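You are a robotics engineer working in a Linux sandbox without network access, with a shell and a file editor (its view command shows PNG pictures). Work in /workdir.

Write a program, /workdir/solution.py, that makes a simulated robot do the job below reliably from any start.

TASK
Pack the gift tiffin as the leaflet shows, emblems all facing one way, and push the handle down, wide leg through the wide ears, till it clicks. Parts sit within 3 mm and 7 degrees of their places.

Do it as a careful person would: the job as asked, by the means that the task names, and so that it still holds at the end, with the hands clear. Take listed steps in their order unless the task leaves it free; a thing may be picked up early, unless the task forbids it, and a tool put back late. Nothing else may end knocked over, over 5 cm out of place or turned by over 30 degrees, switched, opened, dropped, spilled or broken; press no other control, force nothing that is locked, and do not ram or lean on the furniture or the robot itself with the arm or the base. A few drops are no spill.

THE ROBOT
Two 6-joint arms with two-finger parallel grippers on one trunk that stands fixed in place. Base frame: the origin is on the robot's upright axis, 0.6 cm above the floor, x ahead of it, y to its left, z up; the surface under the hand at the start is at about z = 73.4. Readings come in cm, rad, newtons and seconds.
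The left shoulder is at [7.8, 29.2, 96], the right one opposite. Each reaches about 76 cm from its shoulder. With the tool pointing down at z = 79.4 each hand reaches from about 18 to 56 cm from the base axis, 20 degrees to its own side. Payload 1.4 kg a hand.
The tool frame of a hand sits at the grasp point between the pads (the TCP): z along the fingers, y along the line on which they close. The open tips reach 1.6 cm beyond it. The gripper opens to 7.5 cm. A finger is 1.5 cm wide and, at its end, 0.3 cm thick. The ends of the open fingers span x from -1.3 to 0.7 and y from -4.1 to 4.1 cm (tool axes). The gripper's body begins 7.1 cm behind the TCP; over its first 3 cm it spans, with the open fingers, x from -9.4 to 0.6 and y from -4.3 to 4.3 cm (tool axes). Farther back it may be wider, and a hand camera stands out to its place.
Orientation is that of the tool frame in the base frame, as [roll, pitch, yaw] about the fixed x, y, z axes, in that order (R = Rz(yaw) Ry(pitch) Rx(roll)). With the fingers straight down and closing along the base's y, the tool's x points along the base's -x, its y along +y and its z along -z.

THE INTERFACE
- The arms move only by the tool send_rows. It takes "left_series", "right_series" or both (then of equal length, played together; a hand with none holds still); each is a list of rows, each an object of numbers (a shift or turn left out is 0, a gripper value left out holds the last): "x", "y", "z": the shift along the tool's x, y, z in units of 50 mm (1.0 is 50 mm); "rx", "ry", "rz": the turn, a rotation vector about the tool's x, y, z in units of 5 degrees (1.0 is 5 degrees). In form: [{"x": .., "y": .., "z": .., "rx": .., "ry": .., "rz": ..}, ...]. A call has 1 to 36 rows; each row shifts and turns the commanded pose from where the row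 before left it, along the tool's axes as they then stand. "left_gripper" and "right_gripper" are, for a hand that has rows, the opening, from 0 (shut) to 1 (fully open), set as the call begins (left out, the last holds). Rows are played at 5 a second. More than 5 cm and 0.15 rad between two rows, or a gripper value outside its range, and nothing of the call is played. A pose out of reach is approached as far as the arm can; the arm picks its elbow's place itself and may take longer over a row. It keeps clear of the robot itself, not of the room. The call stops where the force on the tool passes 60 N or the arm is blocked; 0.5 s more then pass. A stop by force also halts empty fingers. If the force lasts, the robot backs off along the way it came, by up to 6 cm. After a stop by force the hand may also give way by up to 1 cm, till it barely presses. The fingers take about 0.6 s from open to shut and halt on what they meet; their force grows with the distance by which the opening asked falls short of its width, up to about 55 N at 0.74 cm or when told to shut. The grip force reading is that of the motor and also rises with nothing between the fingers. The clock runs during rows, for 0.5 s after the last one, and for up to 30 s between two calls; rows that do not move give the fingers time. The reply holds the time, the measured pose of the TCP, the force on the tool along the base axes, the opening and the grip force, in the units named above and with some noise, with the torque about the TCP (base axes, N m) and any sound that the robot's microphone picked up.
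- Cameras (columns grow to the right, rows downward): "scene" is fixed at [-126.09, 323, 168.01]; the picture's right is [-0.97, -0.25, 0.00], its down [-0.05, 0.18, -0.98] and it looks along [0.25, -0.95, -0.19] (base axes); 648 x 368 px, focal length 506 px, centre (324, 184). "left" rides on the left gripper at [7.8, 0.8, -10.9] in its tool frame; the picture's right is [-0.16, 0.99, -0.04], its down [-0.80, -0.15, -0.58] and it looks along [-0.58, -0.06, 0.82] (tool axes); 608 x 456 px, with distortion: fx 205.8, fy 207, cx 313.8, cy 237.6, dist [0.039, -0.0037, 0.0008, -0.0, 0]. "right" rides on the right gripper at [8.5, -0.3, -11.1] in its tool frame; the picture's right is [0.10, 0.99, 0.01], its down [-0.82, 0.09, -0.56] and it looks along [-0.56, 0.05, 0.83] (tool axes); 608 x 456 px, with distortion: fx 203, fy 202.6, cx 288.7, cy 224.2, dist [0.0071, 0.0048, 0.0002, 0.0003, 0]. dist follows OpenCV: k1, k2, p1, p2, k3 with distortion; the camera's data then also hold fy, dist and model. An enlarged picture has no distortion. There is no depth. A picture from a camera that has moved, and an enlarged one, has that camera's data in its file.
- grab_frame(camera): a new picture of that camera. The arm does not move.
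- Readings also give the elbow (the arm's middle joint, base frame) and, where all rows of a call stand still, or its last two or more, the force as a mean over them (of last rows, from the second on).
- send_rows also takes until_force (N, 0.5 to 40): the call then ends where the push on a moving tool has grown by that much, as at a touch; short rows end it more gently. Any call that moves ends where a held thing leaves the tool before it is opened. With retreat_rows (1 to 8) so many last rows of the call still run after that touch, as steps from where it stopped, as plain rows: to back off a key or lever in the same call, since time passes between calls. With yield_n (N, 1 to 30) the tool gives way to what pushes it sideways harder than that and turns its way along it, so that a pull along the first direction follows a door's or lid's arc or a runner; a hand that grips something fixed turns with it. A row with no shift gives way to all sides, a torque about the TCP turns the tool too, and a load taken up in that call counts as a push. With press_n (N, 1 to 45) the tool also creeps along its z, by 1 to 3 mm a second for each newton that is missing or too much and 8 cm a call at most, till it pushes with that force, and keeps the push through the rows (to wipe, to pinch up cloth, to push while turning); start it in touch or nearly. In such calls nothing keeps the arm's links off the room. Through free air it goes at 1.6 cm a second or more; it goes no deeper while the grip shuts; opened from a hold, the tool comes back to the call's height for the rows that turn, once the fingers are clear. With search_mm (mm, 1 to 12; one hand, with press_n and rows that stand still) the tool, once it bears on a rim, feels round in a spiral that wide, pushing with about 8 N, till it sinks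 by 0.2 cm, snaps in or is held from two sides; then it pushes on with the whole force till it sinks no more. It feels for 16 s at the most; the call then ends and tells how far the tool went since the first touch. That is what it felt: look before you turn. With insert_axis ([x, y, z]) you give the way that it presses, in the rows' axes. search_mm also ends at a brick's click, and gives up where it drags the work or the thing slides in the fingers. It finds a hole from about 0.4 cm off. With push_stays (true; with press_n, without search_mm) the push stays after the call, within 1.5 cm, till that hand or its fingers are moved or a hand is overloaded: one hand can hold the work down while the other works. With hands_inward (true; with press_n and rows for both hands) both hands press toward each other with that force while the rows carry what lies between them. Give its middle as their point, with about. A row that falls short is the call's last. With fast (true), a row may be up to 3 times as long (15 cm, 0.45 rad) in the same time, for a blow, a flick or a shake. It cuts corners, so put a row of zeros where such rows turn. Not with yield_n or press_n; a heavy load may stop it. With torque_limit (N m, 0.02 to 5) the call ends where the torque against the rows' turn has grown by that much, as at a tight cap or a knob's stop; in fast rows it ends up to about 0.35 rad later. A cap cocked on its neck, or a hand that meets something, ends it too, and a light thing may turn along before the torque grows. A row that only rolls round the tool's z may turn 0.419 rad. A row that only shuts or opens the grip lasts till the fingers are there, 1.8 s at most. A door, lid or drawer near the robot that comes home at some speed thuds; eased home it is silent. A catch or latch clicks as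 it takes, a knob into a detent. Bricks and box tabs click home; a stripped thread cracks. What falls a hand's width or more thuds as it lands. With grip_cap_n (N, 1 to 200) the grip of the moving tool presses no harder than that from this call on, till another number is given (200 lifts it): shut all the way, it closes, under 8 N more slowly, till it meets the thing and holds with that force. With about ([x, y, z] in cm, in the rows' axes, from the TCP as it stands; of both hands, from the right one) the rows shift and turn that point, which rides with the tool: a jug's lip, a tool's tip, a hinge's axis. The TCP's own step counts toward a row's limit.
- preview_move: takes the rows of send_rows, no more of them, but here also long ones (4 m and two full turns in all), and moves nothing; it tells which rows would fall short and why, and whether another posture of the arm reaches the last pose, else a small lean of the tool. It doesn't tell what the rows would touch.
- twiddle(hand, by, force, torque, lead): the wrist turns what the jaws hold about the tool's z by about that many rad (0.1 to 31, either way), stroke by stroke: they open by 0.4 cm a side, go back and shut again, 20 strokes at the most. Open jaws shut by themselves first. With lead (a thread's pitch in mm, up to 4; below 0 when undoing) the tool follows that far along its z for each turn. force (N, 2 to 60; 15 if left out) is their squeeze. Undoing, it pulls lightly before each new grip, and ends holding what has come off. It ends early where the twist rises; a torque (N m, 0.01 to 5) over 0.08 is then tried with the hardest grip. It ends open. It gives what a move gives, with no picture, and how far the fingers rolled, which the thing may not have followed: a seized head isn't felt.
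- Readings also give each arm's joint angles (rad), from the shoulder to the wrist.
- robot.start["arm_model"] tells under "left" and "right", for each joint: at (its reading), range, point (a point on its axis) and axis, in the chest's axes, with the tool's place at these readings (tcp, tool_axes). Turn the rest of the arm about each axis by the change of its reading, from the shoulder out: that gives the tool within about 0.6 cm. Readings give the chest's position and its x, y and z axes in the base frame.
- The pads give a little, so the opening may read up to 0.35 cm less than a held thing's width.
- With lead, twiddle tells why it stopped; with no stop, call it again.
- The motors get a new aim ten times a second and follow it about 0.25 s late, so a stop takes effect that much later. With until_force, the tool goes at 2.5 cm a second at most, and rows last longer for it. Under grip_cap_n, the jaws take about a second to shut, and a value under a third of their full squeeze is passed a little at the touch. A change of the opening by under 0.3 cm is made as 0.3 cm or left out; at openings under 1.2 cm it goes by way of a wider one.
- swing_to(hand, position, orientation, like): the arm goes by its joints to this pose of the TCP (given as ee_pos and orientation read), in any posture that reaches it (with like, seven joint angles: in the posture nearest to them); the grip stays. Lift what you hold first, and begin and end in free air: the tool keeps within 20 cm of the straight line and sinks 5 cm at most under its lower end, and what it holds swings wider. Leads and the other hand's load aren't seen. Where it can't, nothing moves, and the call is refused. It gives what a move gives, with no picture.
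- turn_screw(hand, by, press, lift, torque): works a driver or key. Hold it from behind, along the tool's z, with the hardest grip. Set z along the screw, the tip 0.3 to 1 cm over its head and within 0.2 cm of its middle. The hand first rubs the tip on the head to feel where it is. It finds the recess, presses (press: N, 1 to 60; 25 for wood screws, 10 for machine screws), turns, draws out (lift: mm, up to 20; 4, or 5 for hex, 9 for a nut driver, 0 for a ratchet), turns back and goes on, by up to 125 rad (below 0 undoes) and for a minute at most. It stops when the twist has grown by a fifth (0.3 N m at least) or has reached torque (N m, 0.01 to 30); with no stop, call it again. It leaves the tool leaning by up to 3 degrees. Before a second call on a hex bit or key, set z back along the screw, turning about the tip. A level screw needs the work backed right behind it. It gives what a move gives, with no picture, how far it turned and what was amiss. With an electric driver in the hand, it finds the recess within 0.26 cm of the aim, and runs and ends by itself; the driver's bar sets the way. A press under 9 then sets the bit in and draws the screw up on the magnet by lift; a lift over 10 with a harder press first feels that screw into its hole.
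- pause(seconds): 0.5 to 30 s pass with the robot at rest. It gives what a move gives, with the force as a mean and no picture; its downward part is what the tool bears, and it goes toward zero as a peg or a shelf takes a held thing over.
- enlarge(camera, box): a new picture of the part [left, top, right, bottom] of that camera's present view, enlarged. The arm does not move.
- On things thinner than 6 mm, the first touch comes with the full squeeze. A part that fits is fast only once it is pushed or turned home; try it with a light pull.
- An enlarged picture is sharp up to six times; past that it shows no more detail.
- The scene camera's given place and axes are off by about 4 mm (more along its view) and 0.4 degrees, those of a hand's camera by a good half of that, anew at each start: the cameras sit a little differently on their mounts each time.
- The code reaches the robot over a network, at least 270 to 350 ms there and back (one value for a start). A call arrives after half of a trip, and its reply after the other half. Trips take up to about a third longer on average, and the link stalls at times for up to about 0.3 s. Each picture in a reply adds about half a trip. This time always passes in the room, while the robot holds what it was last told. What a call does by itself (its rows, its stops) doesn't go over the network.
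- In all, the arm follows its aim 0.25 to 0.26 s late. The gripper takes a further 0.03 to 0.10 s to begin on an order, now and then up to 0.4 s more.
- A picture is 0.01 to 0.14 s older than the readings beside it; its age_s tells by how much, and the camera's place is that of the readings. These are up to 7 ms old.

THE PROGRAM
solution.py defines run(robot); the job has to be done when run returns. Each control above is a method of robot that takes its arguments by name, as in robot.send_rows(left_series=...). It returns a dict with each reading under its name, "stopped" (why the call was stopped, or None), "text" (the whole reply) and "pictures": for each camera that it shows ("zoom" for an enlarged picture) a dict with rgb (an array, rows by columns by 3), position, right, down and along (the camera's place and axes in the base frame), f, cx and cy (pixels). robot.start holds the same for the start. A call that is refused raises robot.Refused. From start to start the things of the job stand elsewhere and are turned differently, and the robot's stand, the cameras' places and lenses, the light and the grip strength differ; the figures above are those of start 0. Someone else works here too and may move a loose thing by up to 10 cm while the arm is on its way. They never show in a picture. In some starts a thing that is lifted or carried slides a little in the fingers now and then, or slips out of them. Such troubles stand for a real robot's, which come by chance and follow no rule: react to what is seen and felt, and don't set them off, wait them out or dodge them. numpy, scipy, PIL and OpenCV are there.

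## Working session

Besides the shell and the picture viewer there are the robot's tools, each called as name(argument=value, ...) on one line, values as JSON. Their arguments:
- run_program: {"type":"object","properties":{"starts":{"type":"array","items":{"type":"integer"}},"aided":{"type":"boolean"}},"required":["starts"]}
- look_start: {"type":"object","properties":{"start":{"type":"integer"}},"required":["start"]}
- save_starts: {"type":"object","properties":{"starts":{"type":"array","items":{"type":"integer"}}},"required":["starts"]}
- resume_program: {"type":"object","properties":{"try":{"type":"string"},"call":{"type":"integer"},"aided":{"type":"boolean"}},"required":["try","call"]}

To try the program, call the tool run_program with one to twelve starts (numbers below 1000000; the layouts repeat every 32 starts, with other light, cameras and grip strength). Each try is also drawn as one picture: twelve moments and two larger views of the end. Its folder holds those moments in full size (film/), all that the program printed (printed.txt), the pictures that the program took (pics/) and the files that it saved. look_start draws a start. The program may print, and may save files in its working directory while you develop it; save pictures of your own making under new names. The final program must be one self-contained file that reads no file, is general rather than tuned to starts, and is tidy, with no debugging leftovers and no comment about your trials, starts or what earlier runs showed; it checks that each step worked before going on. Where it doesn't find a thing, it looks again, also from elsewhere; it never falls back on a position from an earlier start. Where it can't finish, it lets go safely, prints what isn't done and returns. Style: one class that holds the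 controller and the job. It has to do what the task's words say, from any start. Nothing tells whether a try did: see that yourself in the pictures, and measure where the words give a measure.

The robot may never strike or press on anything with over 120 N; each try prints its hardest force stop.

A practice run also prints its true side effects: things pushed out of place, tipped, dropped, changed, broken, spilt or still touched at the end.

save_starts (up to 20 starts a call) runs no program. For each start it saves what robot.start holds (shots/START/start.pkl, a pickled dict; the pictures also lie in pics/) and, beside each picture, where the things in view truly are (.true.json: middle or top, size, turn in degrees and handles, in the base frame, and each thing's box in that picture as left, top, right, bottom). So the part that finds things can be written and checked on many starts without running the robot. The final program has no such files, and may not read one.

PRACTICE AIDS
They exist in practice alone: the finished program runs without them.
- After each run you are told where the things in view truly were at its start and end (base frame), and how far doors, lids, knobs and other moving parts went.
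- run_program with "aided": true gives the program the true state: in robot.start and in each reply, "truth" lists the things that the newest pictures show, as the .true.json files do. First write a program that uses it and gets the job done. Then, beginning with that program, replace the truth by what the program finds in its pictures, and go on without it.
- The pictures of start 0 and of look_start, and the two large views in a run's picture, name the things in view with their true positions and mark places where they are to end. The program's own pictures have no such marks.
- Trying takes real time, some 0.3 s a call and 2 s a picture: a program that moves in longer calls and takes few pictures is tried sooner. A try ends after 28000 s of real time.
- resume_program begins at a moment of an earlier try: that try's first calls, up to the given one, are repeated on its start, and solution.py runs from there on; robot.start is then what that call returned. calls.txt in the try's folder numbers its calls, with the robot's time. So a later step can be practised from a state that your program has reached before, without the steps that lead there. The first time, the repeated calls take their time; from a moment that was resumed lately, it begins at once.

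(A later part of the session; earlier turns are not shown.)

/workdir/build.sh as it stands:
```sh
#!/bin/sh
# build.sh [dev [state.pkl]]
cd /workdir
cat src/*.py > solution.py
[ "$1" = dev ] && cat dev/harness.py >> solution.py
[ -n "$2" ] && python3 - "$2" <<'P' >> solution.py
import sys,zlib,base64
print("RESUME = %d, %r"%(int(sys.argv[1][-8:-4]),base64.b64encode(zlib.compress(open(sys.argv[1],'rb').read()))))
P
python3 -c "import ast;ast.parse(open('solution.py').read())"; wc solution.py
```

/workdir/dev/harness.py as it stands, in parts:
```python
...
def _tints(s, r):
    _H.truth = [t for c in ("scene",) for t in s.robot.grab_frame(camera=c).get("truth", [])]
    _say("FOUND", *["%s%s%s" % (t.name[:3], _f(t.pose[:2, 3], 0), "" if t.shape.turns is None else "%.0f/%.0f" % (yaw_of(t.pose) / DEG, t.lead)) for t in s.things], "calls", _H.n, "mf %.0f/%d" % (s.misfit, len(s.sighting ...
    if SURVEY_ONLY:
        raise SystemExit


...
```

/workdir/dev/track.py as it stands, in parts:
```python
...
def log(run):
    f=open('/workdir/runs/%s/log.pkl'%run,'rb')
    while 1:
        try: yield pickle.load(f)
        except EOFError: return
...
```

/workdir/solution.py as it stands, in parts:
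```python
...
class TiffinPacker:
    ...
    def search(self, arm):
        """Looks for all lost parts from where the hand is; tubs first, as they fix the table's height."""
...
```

```bash
cd /workdir && export OMP_NUM_THREADS=1 && cat > dev/replay.py <<'E'
import sys,pickle,numpy as np,time
class Done(BaseException): pass
class R:
    class Refused(Exception): pass
    def __init__(s,run):
        s.f=open('/workdir/runs/%s/log.pkl'%run,'rb');s.start=pickle.load(s.f)[2];s.n=0;s.worst=(0,0)
    def __getattr__(s,name):
        def call(**k):
            while True:
                try: nm,kk,r=pickle.load(s.f)
                except EOFError: raise Done('log ends')
                s.n+=1
                if nm!='grab_frame': break
            if nm!=name or set(k)!=set(kk): raise Done('diverges %s %s'%(name,nm))
            for key in k:
                a,b=k[key],kk[key]
                if key.endswith('series'):
                    if len(a)!=len(b): raise Done('length')
                    a,b=[[v for row in x for v in row.values()] for x in (a,b)]
                s.worst=max(s.worst,(float(abs(np.subtract(a,b)).max()),s.n))
            return r
        return call
g={};exec(compile(open(sys.argv[1]).read(),sys.argv[1],'exec'),g)
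for run in sys.argv[2:]:
    r=R(run);t=time.time()
    try: g['run'](r)
    except Done as e: print(e)
    print(run,'calls',r.n,'worst',r.worst,'%.0fs'%(time.time()-t))
E
python3 dev/replay.py old/after_tidy.py 042_start79 042_start78 & python3 dev/replay.py old/after_tidy.py 042_start80 042_start77; wait
```

```text
Traceback (most recent call last):
  File "/workdir/dev/replay.py", line 26, in <module>
    try: g['run'](r)
         ~~~~~~~~^^^
  File "old/after_tidy.py", line 1864, in run
    TiffinPacker(robot).pack()
    ~~~~~~~~~~~~~~~~~~~~~~~~^^
  File "old/after_tidy.py", line 1846, in pack
    self.seat_camera(arm)
    ~~~~~~~~~~~~~~~~^^^^^
  File "old/after_tidy.py", line 853, in seat_camera
    view = self.picture(arm, [apply(self.tool(arm), tip) for tip in FINGERTIPS.solids])
  File "old/after_tidy.py", line 841, in picture
    reply = self.robot.enlarge(camera=arm.name, box=[int(edge) for edge in (*low, *high)])
  File "/workdir/dev/replay.py", line 20, in call
    s.worst=max(s.worst,(float(abs(np.subtract(a,b)).max()),s.n))
                                   ~~~~~~~~~~~^^^^^
numpy._core._exceptions._UFuncNoLoopError: ufunc 'subtract' did not contain a loop with signature matching types (dtype('<U4'), dtype('<U4')) -> None
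Traceback (most recent call last):
  File "/workdir/dev/replay.py", line 26, in <module>
    try: g['run'](r)
         ~~~~~~~~^^^
  File "old/after_tidy.py", line 1864, in run
    TiffinPacker(robot).pack()
    ~~~~~~~~~~~~~~~~~~~~~~~~^^
  File "old/after_tidy.py", line 1846, in pack
    self.seat_camera(arm)
    ~~~~~~~~~~~~~~~~^^^^^
  File "old/after_tidy.py", line 853, in seat_camera
    view = self.picture(arm, [apply(self.tool(arm), tip) for tip in FINGERTIPS.solids])
  File "old/after_tidy.py", line 841, in picture
    reply = self.robot.enlarge(camera=arm.name, box=[int(edge) for edge in (*low, *high)])
  File "/workdir/dev/replay.py", line 20, in call
    s.worst=max(s.worst,(float(abs(np.subtract(a,b)).max()),s.n))
                                   ~~~~~~~~~~~^^^^^
numpy._core._exceptions._UFuncNoLoopError: ufunc 'subtract' did not contain a loop with signature matching types (dtype('<U4'), dtype('<U4')) -> None
```

```bash
cd /workdir && export OMP_NUM_THREADS=1 && sed -i "s/                a,b=k\[key\],kk\[key\]/                a,b=k[key],kk[key]\n                if isinstance(a,str): a,b=0,99*(a!=b)/" dev/replay.py
python3 dev/replay.py old/after_tidy.py 042_start79 042_start78 & python3 dev/replay.py old/after_tidy.py 042_start80 042_start77; wait; wc old/after_tidy.py
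```

```text
The tiffin is packed.
042_start79 calls 333 worst (0.0, 333) 60s
Trouble: the jam tub is not where it was
The tiffin is packed.
042_start78 calls 406 worst (0.0, 406) 62s
Trouble: the jam tub is not where it was
Trouble: the left hand bears on something
The tiffin is packed.
042_start80 calls 369 worst (0.0, 369) 65s
The tiffin is packed.
042_start77 calls 396 worst (0.0, 396) 60s
 1864 11248 95275 old/after_tidy.py
```

```bash
cd /workdir && ./build.sh && cat > dev/unused.py <<'E'
import ast,re,collections
s=open('/workdir/solution.py').read();t=ast.parse(s)
loads=collections.Counter()
for n in ast.walk(t):
    if isinstance(n,ast.Name) and isinstance(n.ctx,ast.Load): loads[n.id]+=1
    if isinstance(n,ast.Attribute) and isinstance(n.ctx,ast.Load): loads[n.attr]+=1
for n in ast.walk(t):
    if isinstance(n,ast.FunctionDef):
        if not loads[n.name]: print('func',n.name)
        used={m.id for m in ast.walk(n) if isinstance(m,ast.Name) and isinstance(m.ctx,ast.Load)}
        st={m.id for m in ast.walk(n) if isinstance(m,ast.Name) and isinstance(m.ctx,ast.Store)}|{a.arg for a in n.args.args}
        if st-used-{'_'}: print('local',n.name,st-used-{'_'})
    if isinstance(n,ast.Name) and isinstance(n.ctx,ast.Store) and not loads[n.id] and n.id!='_': print('name',n.id)
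    if isinstance(n,ast.Attribute) and isinstance(n.ctx,ast.Store) and not loads[n.attr]: print('attr',n.attr)
    if isinstance(n,ast.Call) and getattr(n.func,'id','') in('Record','make_shape'):
        for k in n.keywords:
            if k.arg and not re.search(r'\.%s\b'%k.arg,s): print('field',k.arg)
E
python3 dev/unused.py; grep -n "print(\|open(\|truth" solution.py
```

```text
 1864 11248 95275 solution.py
func run
func __init__
1841:            print("Trouble:", trouble)
1860:        print("Not done: " + ", ".join(left) if left else "The tiffin is packed.")
```

run_program(starts=[100,114,115,116,117,118,119,120,121,122])

```text
start 100: the program ran to its end; ended at 653 s after 330 calls; force stops 0; side effects: none; picture: runs/043_start100/film.png
truly, at the start (base frame, cm): deep tiffin tin middle [52.7, 40.7, 78.5], turned -92.0 degrees; choco cookie tub middle [50.2, 18.2, 76.4], turned 82.0 degrees; choco cookie tub middle [36.0, 24.0, 76.4], turned -30.0 degrees; yellow tiffin tin middle [30.1, 54.9, 77.2], turned 118.0 degrees; cheese cookie tub middle [48.6, 26.4, 76.4], turned 36.0 degrees; red tiffin tin middle [47.4, 66.3, 77.2], turned 130.0 degrees; jam cookie tub middle [54.3, 2.4, 76.4], turned 179.0 degrees; tiffin lid middle [22.0, 77.1, 76.4], turned -103.0 degrees; tiffin handle middle [69.9, 16.8, 83.8], turned -69.0 degrees
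truly, at the end (base frame, cm): deep tiffin tin middle [36.5, 38.4, 78.5], turned -25.0 degrees; choco cookie tub middle [36.6, 38.4, 76.9], turned 110.0 degrees; choco cookie tub middle [36.4, 38.4, 79.8], turned -1.0 degrees; yellow tiffin tin middle [36.4, 38.4, 83.9], turned -25.0 degrees; cheese cookie tub middle [36.5, 38.5, 83.8], turned 51.0 degrees; red tiffin tin middle [36.4, 38.5, 88.0], turned -25.0 degrees; jam cookie tub middle [36.3, 38.5, 87.9], turned -131.0 degrees; tiffin lid middle [36.4, 38.5, 91.2], turned -157.0 degrees; tiffin handle middle [36.5, 38.4, 88.0], turned -25.0 degrees
The tiffin is packed.

start 114: the program ran to its end; ended at 899 s after 423 calls; force stops 0; side effects: none; picture: runs/043_start114/film.png
truly, at the start (base frame, cm): deep tiffin tin middle [67.5, 22.9, 78.1], turned -71.0 degrees; choco cookie tub middle [40.0, 5.5, 75.9], turned -50.0 degrees; choco cookie tub middle [37.9, -15.9, 75.9], turned 68.0 degrees; yellow tiffin tin middle [42.2, 55.6, 76.8], turned 132.0 degrees; cheese cookie tub middle [58.6, 20.6, 75.9], turned -90.0 degrees; red tiffin tin middle [59.3, 38.0, 76.8], turned 104.0 degrees; jam cookie tub middle [49.4, -12.1, 75.9], turned 159.0 degrees; tiffin lid middle [44.2, 41.7, 75.8], turned 78.0 degrees; tiffin handle middle [49.3, 5.5, 83.5], turned -87.0 degrees; handle stand middle [49.6, 5.5, 76.4], turned -87.0 degrees
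truly, at the end (base frame, cm): deep tiffin tin middle [39.5, -5.1, 78.1], turned -83.0 degrees; choco cookie tub middle [39.6, -4.9, 76.4], turned -103.0 degrees; yellow tiffin tin middle [39.5, -5.1, 83.7], turned -83.0 degrees; red tiffin tin middle [39.5, -5.2, 87.9], turned -83.0 degrees; jam cookie tub middle [39.5, -5.2, 87.8], turned 147.0 degrees; tiffin lid middle [39.5, -5.2, 91.2], turned 16.0 degrees; tiffin handle middle [39.5, -5.1, 87.9], turned -83.0 degrees
Trouble: the red tin is not where it was
The tiffin is packed.

start 115: the program ran to its end; ended at 728 s after 374 calls; force stops 0; side effects: none; picture: runs/043_start115/film.png
truly, at the start (base frame, cm): deep tiffin tin middle [36.8, -1.6, 78.1], turned 77.0 degrees; choco cookie tub middle [46.4, -12.9, 76.0], turned 100.0 degrees; choco cookie tub middle [26.7, -16.2, 76.0], turned 93.0 degrees; yellow tiffin tin middle [51.1, 14.5, 76.8], turned 171.0 degrees; cheese cookie tub middle [28.2, -4.4, 76.0], turned -21.0 degrees; red tiffin tin middle [47.0, 30.4, 76.8], turned 78.0 degrees; jam cookie tub middle [25.5, -30.0, 76.0], turned -170.0 degrees; tiffin lid middle [33.3, 12.8, 75.9], turned 76.0 degrees; tiffin handle middle [45.1, -31.1, 83.4], turned -86.0 degrees; handle stand middle [45.3, -31.1, 76.5], turned -86.0 degrees
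truly, at the end (base frame, cm): deep tiffin tin middle [36.4, -10.3, 78.1], turned 6.0 degrees; choco cookie tub middle [36.4, -10.3, 76.5], turned 137.0 degrees; yellow tiffin tin middle [36.4, -10.4, 83.6], turned 7.0 degrees; cheese cookie tub middle [36.5, -10.4, 83.5], turned 15.0 degrees; red tiffin tin middle [36.4, -10.5, 87.7], turned 7.0 degrees; tiffin lid middle [36.4, -10.5, 90.9], turned 54.0 degrees; tiffin handle middle [36.4, -10.3, 87.7], turned 6.0 degrees; handle stand middle [45.5, -31.1, 76.5], turned -86.0 degrees
The tiffin is packed.

start 116: the program ran to its end; ended at 795 s after 386 calls; force stops 0; side effects: none; picture: runs/043_start116/film.png
truly, at the start (base frame, cm): deep tiffin tin middle [34.7, -10.4, 78.7], turned -76.0 degrees; choco cookie tub middle [42.2, 10.4, 76.4], turned 6.0 degrees; choco cookie tub middle [33.5, -33.1, 76.4], turned 78.0 degrees; yellow tiffin tin middle [56.9, 35.5, 77.3], turned -26.0 degrees; cheese cookie tub middle [44.0, -34.3, 76.4], turned -154.0 degrees; red tiffin tin middle [39.5, 41.6, 77.3], turned 107.0 degrees; jam cookie tub middle [56.3, 6.1, 76.4], turned -169.0 degrees; tiffin lid middle [37.6, 22.6, 76.4], turned -82.0 degrees; tiffin handle middle [63.1, -21.2, 84.1], turned -121.0 degrees; handle stand middle [62.8, -21.1, 76.9], turned -121.0 degrees
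truly, at the end (base frame, cm): deep tiffin tin middle [34.9, -10.6, 78.7], turned -76.0 degrees; choco cookie tub middle [34.9, -10.6, 76.9], turned -18.0 degrees; choco cookie tub middle [34.8, -10.5, 80.0], turned 52.0 degrees; yellow tiffin tin middle [34.8, -10.6, 84.3], turned -76.0 degrees; cheese cookie tub middle [34.8, -10.6, 84.2], turned -110.0 degrees; red tiffin tin middle [34.8, -10.7, 88.5], turned -76.0 degrees; jam cookie tub middle [34.8, -10.7, 88.5], turned 166.0 degrees; tiffin lid middle [34.8, -10.7, 91.9], turned -125.0 degrees; tiffin handle middle [34.9, -10.6, 88.6], turned -76.0 degrees
Trouble: the second choco tub is not where it was
The tiffin is packed.

start 117: the program ran to its end; ended at 693 s after 342 calls; force stops 0; side effects: none; picture: runs/043_start117/film.png
truly, at the start (base frame, cm): deep tiffin tin middle [38.3, 5.2, 78.3], turned 96.0 degrees; choco cookie tub middle [49.6, 3.3, 76.1], turned -164.0 degrees; choco cookie tub middle [29.1, 23.0, 76.1], turned -132.0 degrees; yellow tiffin tin middle [45.9, 36.0, 77.0], turned 50.0 degrees; cheese cookie tub middle [59.6, 13.8, 76.1], turned 136.0 degrees; red tiffin tin middle [33.1, 58.0, 77.0], turned 124.0 degrees; jam cookie tub middle [49.6, -20.6, 76.1], turned -13.0 degrees; tiffin lid middle [30.1, 38.6, 76.1], turned 79.0 degrees; tiffin handle middle [64.2, -5.7, 83.7], turned -83.0 degrees
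truly, at the end (base frame, cm): deep tiffin tin middle [37.3, 6.1, 78.3], turned -9.0 degrees; choco cookie tub middle [37.3, 6.1, 79.7], turned -176.0 degrees; choco cookie tub middle [37.3, 6.1, 76.6], turned -115.0 degrees; yellow tiffin tin middle [37.2, 6.1, 83.8], turned -9.0 degrees; cheese cookie tub middle [37.2, 6.2, 83.7], turned 117.0 degrees; red tiffin tin middle [37.2, 6.1, 88.0], turned -9.0 degrees; jam cookie tub middle [37.2, 6.2, 87.9], turned 29.0 degrees; tiffin lid middle [37.2, 6.1, 91.3], turned -23.0 degrees; tiffin handle middle [37.3, 6.1, 88.0], turned -9.0 degrees
The tiffin is packed.

start 118: the program ran to its end; ended at 669 s after 340 calls; force stops 0; side effects: none; picture: runs/043_start118/film.png
truly, at the start (base frame, cm): deep tiffin tin middle [45.3, 23.2, 77.2], turned 178.0 degrees; choco cookie tub middle [28.9, 23.0, 74.9], turned 32.0 degrees; choco cookie tub middle [57.6, 14.8, 74.9], turned 143.0 degrees; yellow tiffin tin middle [41.0, 40.3, 75.8], turned -83.0 degrees; cheese cookie tub middle [28.6, 35.3, 74.9], turned -161.0 degrees; red tiffin tin middle [30.0, 58.7, 75.8], turned -12.0 degrees; jam cookie tub middle [47.6, 6.5, 74.9], turned 76.0 degrees; tiffin lid middle [44.6, 57.6, 74.9], turned -10.0 degrees; tiffin handle middle [46.5, -8.7, 82.8], turned -110.0 degrees; handle stand middle [46.8, -8.8, 75.4], turned -110.0 degrees
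truly, at the end (base frame, cm): deep tiffin tin middle [43.4, 25.0, 77.2], turned -67.0 degrees; choco cookie tub middle [43.5, 25.0, 75.4], turned 74.0 degrees; choco cookie tub middle [43.5, 25.0, 78.6], turned 146.0 degrees; yellow tiffin tin middle [43.3, 25.0, 83.0], turned -67.0 degrees; cheese cookie tub middle [43.4, 24.9, 82.9], turned 131.0 degrees; red tiffin tin middle [43.3, 24.9, 87.3], turned -67.0 degrees; jam cookie tub middle [43.3, 24.9, 87.2], turned 78.0 degrees; tiffin lid middle [43.2, 24.8, 90.8], turned -49.0 degrees; tiffin handle middle [43.4, 25.0, 87.4], turned -67.0 degrees
Trouble: the deep tin is not where it was
The tiffin is packed.

start 119: the program ran to its end; ended at 764 s after 367 calls; force stops 0; side effects: none; picture: runs/043_start119/film.png
truly, at the start (base frame, cm): deep tiffin tin middle [48.1, 10.6, 77.5], turned 17.0 degrees; choco cookie tub middle [64.2, 12.1, 75.1], turned -177.0 degrees; choco cookie tub middle [33.4, -19.8, 75.1], turned -93.0 degrees; yellow tiffin tin middle [50.4, 28.9, 76.0], turned 95.0 degrees; cheese cookie tub middle [44.8, 1.5, 75.1], turned -170.0 degrees; red tiffin tin middle [42.4, 39.6, 76.0], turned -5.0 degrees; jam cookie tub middle [47.1, -22.1, 75.1], turned -70.0 degrees; tiffin lid middle [41.1, 51.5, 75.1], turned 69.0 degrees; tiffin handle middle [59.3, -19.9, 83.1], turned -102.0 degrees; handle stand middle [59.6, -19.9, 75.6], turned -102.0 degrees
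truly, at the end (base frame, cm): deep tiffin tin middle [37.3, 12.6, 77.5], turned -36.0 degrees; choco cookie tub middle [37.3, 12.6, 75.6], turned 177.0 degrees; choco cookie tub middle [37.2, 12.6, 78.9], turned -70.0 degrees; yellow tiffin tin middle [37.2, 12.5, 83.3], turned -36.0 degrees; cheese cookie tub middle [37.2, 12.6, 83.2], turned -114.0 degrees; red tiffin tin middle [37.2, 12.6, 87.7], turned -35.0 degrees; jam cookie tub middle [37.2, 12.5, 87.6], turned -28.0 degrees; tiffin lid middle [37.1, 12.5, 91.2], turned 7.0 degrees; tiffin handle middle [37.3, 12.6, 87.8], turned -35.0 degrees
The tiffin is packed.

start 120: the program ran to its end; ended at 881 s after 440 calls; force stops 0; side effects: none; picture: runs/043_start120/film.png
truly, at the start (base frame, cm): deep tiffin tin middle [60.5, 12.8, 77.9], turned 164.0 degrees; choco cookie tub middle [26.8, 14.9, 75.7], turned 100.0 degrees; choco cookie tub middle [52.3, 34.2, 75.7], turned 18.0 degrees; yellow tiffin tin middle [22.4, 69.1, 76.5], turned -14.0 degrees; cheese cookie tub middle [43.2, -13.7, 75.7], turned 170.0 degrees; red tiffin tin middle [31.3, 37.7, 76.5], turned 26.0 degrees; jam cookie tub middle [39.2, 5.8, 75.7], turned 174.0 degrees; tiffin lid middle [42.3, 22.3, 75.6], turned -72.0 degrees; tiffin handle middle [58.2, -2.0, 83.2], turned -64.0 degrees; handle stand middle [58.5, -1.9, 76.2], turned -64.0 degrees; leaflet middle [63.5, 55.0, 87.6], turned -81.0 degrees
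truly, at the end (base frame, cm): deep tiffin tin middle [29.8, 24.8, 77.9], turned -53.0 degrees; choco cookie tub middle [29.8, 24.9, 76.2], turned 134.0 degrees; yellow tiffin tin middle [29.7, 24.8, 83.4], turned -53.0 degrees; red tiffin tin middle [29.7, 24.8, 87.6], turned -53.0 degrees; jam cookie tub middle [29.7, 24.8, 87.5], turned -151.0 degrees; tiffin lid middle [29.6, 24.8, 90.8], turned -99.0 degrees; tiffin handle middle [29.8, 24.8, 87.6], turned -53.0 degrees; leaflet middle [63.5, 55.0, 87.6], turned -81.0 degrees
Trouble: the second choco tub is not where it was
The tiffin is packed.

start 121: the program ran to its end; ended at 803 s after 399 calls; force stops 0; side effects: none; picture: runs/043_start121/film.png
truly, at the start (base frame, cm): deep tiffin tin middle [52.5, 20.5, 77.5], turned 169.0 degrees; choco cookie tub middle [34.8, 1.4, 75.3], turned 177.0 degrees; choco cookie tub middle [46.8, 6.6, 75.3], turned -70.0 degrees; yellow tiffin tin middle [60.4, 42.0, 76.2], turned 150.0 degrees; cheese cookie tub middle [53.3, 1.0, 75.3], turned -67.0 degrees; red tiffin tin middle [36.1, 17.7, 76.2], turned -146.0 degrees; jam cookie tub middle [31.8, -7.4, 75.3], turned -86.0 degrees; tiffin lid middle [47.0, 41.5, 75.2], turned 2.0 degrees; tiffin handle middle [46.1, -12.0, 83.0], turned -104.0 degrees; handle stand middle [46.4, -12.1, 75.8], turned -104.0 degrees
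truly, at the end (base frame, cm): deep tiffin tin middle [48.8, 26.8, 77.5], turned -124.0 degrees; choco cookie tub middle [48.8, 27.0, 78.9], turned -141.0 degrees; choco cookie tub middle [48.9, 26.8, 75.8], turned -42.0 degrees; yellow tiffin tin middle [48.7, 26.8, 83.1], turned -125.0 degrees; cheese cookie tub middle [48.8, 26.9, 83.0], turned -15.0 degrees; red tiffin tin middle [48.7, 26.8, 87.4], turned -124.0 degrees; jam cookie tub middle [48.8, 26.8, 87.3], turned -35.0 degrees; tiffin lid middle [48.7, 26.8, 90.7], turned -11.0 degrees; tiffin handle middle [48.8, 26.8, 87.4], turned -124.0 degrees
The tiffin is packed.

start 122: the program ran to its end; ended at 986 s after 487 calls; force stops 0; side effects: none; picture: runs/043_start122/film.png
truly, at the start (base frame, cm): deep tiffin tin middle [43.5, 18.6, 78.5], turned -176.0 degrees; choco cookie tub middle [28.2, 7.8, 76.1], turned -45.0 degrees; choco cookie tub middle [28.6, 30.7, 76.1], turned -151.0 degrees; yellow tiffin tin middle [39.9, 44.8, 77.1], turned -36.0 degrees; cheese cookie tub middle [28.0, 16.1, 76.1], turned 128.0 degrees; red tiffin tin middle [26.8, 64.1, 77.1], turned -136.0 degrees; jam cookie tub middle [37.6, -6.2, 76.1], turned -100.0 degrees; tiffin lid middle [19.5, 49.2, 76.1], turned -19.0 degrees; tiffin handle middle [50.4, 0.2, 84.2], turned -55.0 degrees; handle stand middle [50.6, 0.4, 76.7], turned -55.0 degrees
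truly, at the end (base frame, cm): deep tiffin tin middle [38.4, 23.1, 78.5], turned -64.0 degrees; choco cookie tub middle [38.5, 23.1, 79.9], turned 7.0 degrees; choco cookie tub middle [38.6, 23.2, 76.7], turned -128.0 degrees; yellow tiffin tin middle [38.3, 23.2, 84.3], turned -64.0 degrees; cheese cookie tub middle [38.3, 23.1, 84.2], turned 172.0 degrees; red tiffin tin middle [38.3, 23.1, 88.8], turned -64.0 degrees; jam cookie tub middle [38.3, 23.0, 88.7], turned -68.0 degrees; tiffin lid middle [38.3, 23.0, 92.3], turned -47.0 degrees; tiffin handle middle [38.4, 23.1, 88.8], turned -64.0 degrees; leaflet middle [61.7, 63.6, 87.4], turned -78.0 degrees
Trouble: the left hand bears on something
The tiffin is packed.
```

View /workdir/runs/043_start122/film.png

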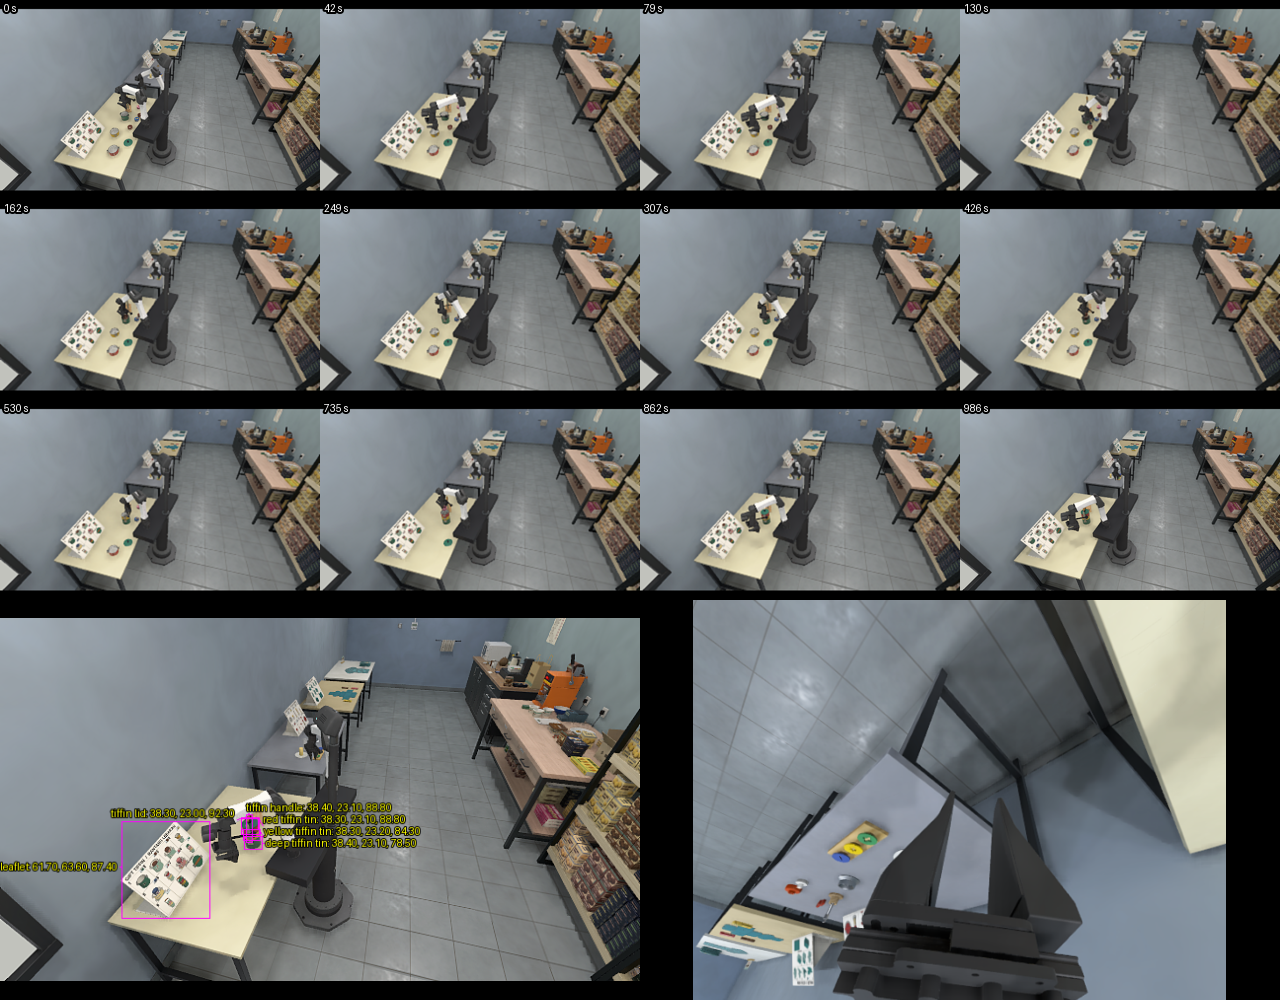

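```bash
cd /workdir && ls runs/043_start114 runs/043_start114/film; ls runs/043_start114/pics | wc -l; ls runs/043_start114/pics | tail -4; sed -n '1,3p;420,424p' runs/043_start114/calls.txt | cut -c1-260; for d in runs/043*; do echo $d $(grep -io "heard[^.]*\|thud\|click\|snap" $d/calls.txt | sort | uniq -c); done
```

```text
runs/043_start114:
calls.txt
film
film.png
pics
printed.txt
solution.py

runs/043_start114/film:
00_0s.png
01_45s.png
02_69s.png
03_111s.png
04_167s.png
05_210s.png
06_296s.png
07_371s.png
08_524s.png
09_725s.png
10_806s.png
11_899s.png
230
458_zoom.json
458_zoom.png
460_zoom.json
460_zoom.png
1 0.2 s enlarge
2 0.7 s enlarge
3 5.8 s send_rows
420 887.1 s send_rows
421 889.3 s send_rows
422 897.3 s send_rows
423 899.1 s send_rows
runs/043_start100
runs/043_start114
runs/043_start115
runs/043_start116
runs/043_start117
runs/043_start118
runs/043_start119
runs/043_start120
runs/043_start121
runs/043_start122
```

```bash
cd /workdir && python3 - <<'E'
import glob,cv2,numpy as np
tiles=[]
for d in sorted(glob.glob('runs/043*')):
    p=sorted(glob.glob(d+'/pics/*zoom.png'))[-2]
    im=cv2.imread(p)[::-1,::-1]
    s=400/max(im.shape[:2]);im=cv2.resize(im,None,fx=s,fy=s,interpolation=cv2.INTER_AREA)
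    t=np.zeros((400,400,3),np.uint8);t[:im.shape[0],:im.shape[1]]=im
    cv2.putText(t,d[-3:],(5,20),0,.7,(0,255,255),2);tiles.append(t)
cv2.imwrite('v/a.png',np.vstack([np.hstack(tiles[:5]),np.hstack(tiles[5:])]))
E
ls v | head -50
```

```text
a.png
b.png
```

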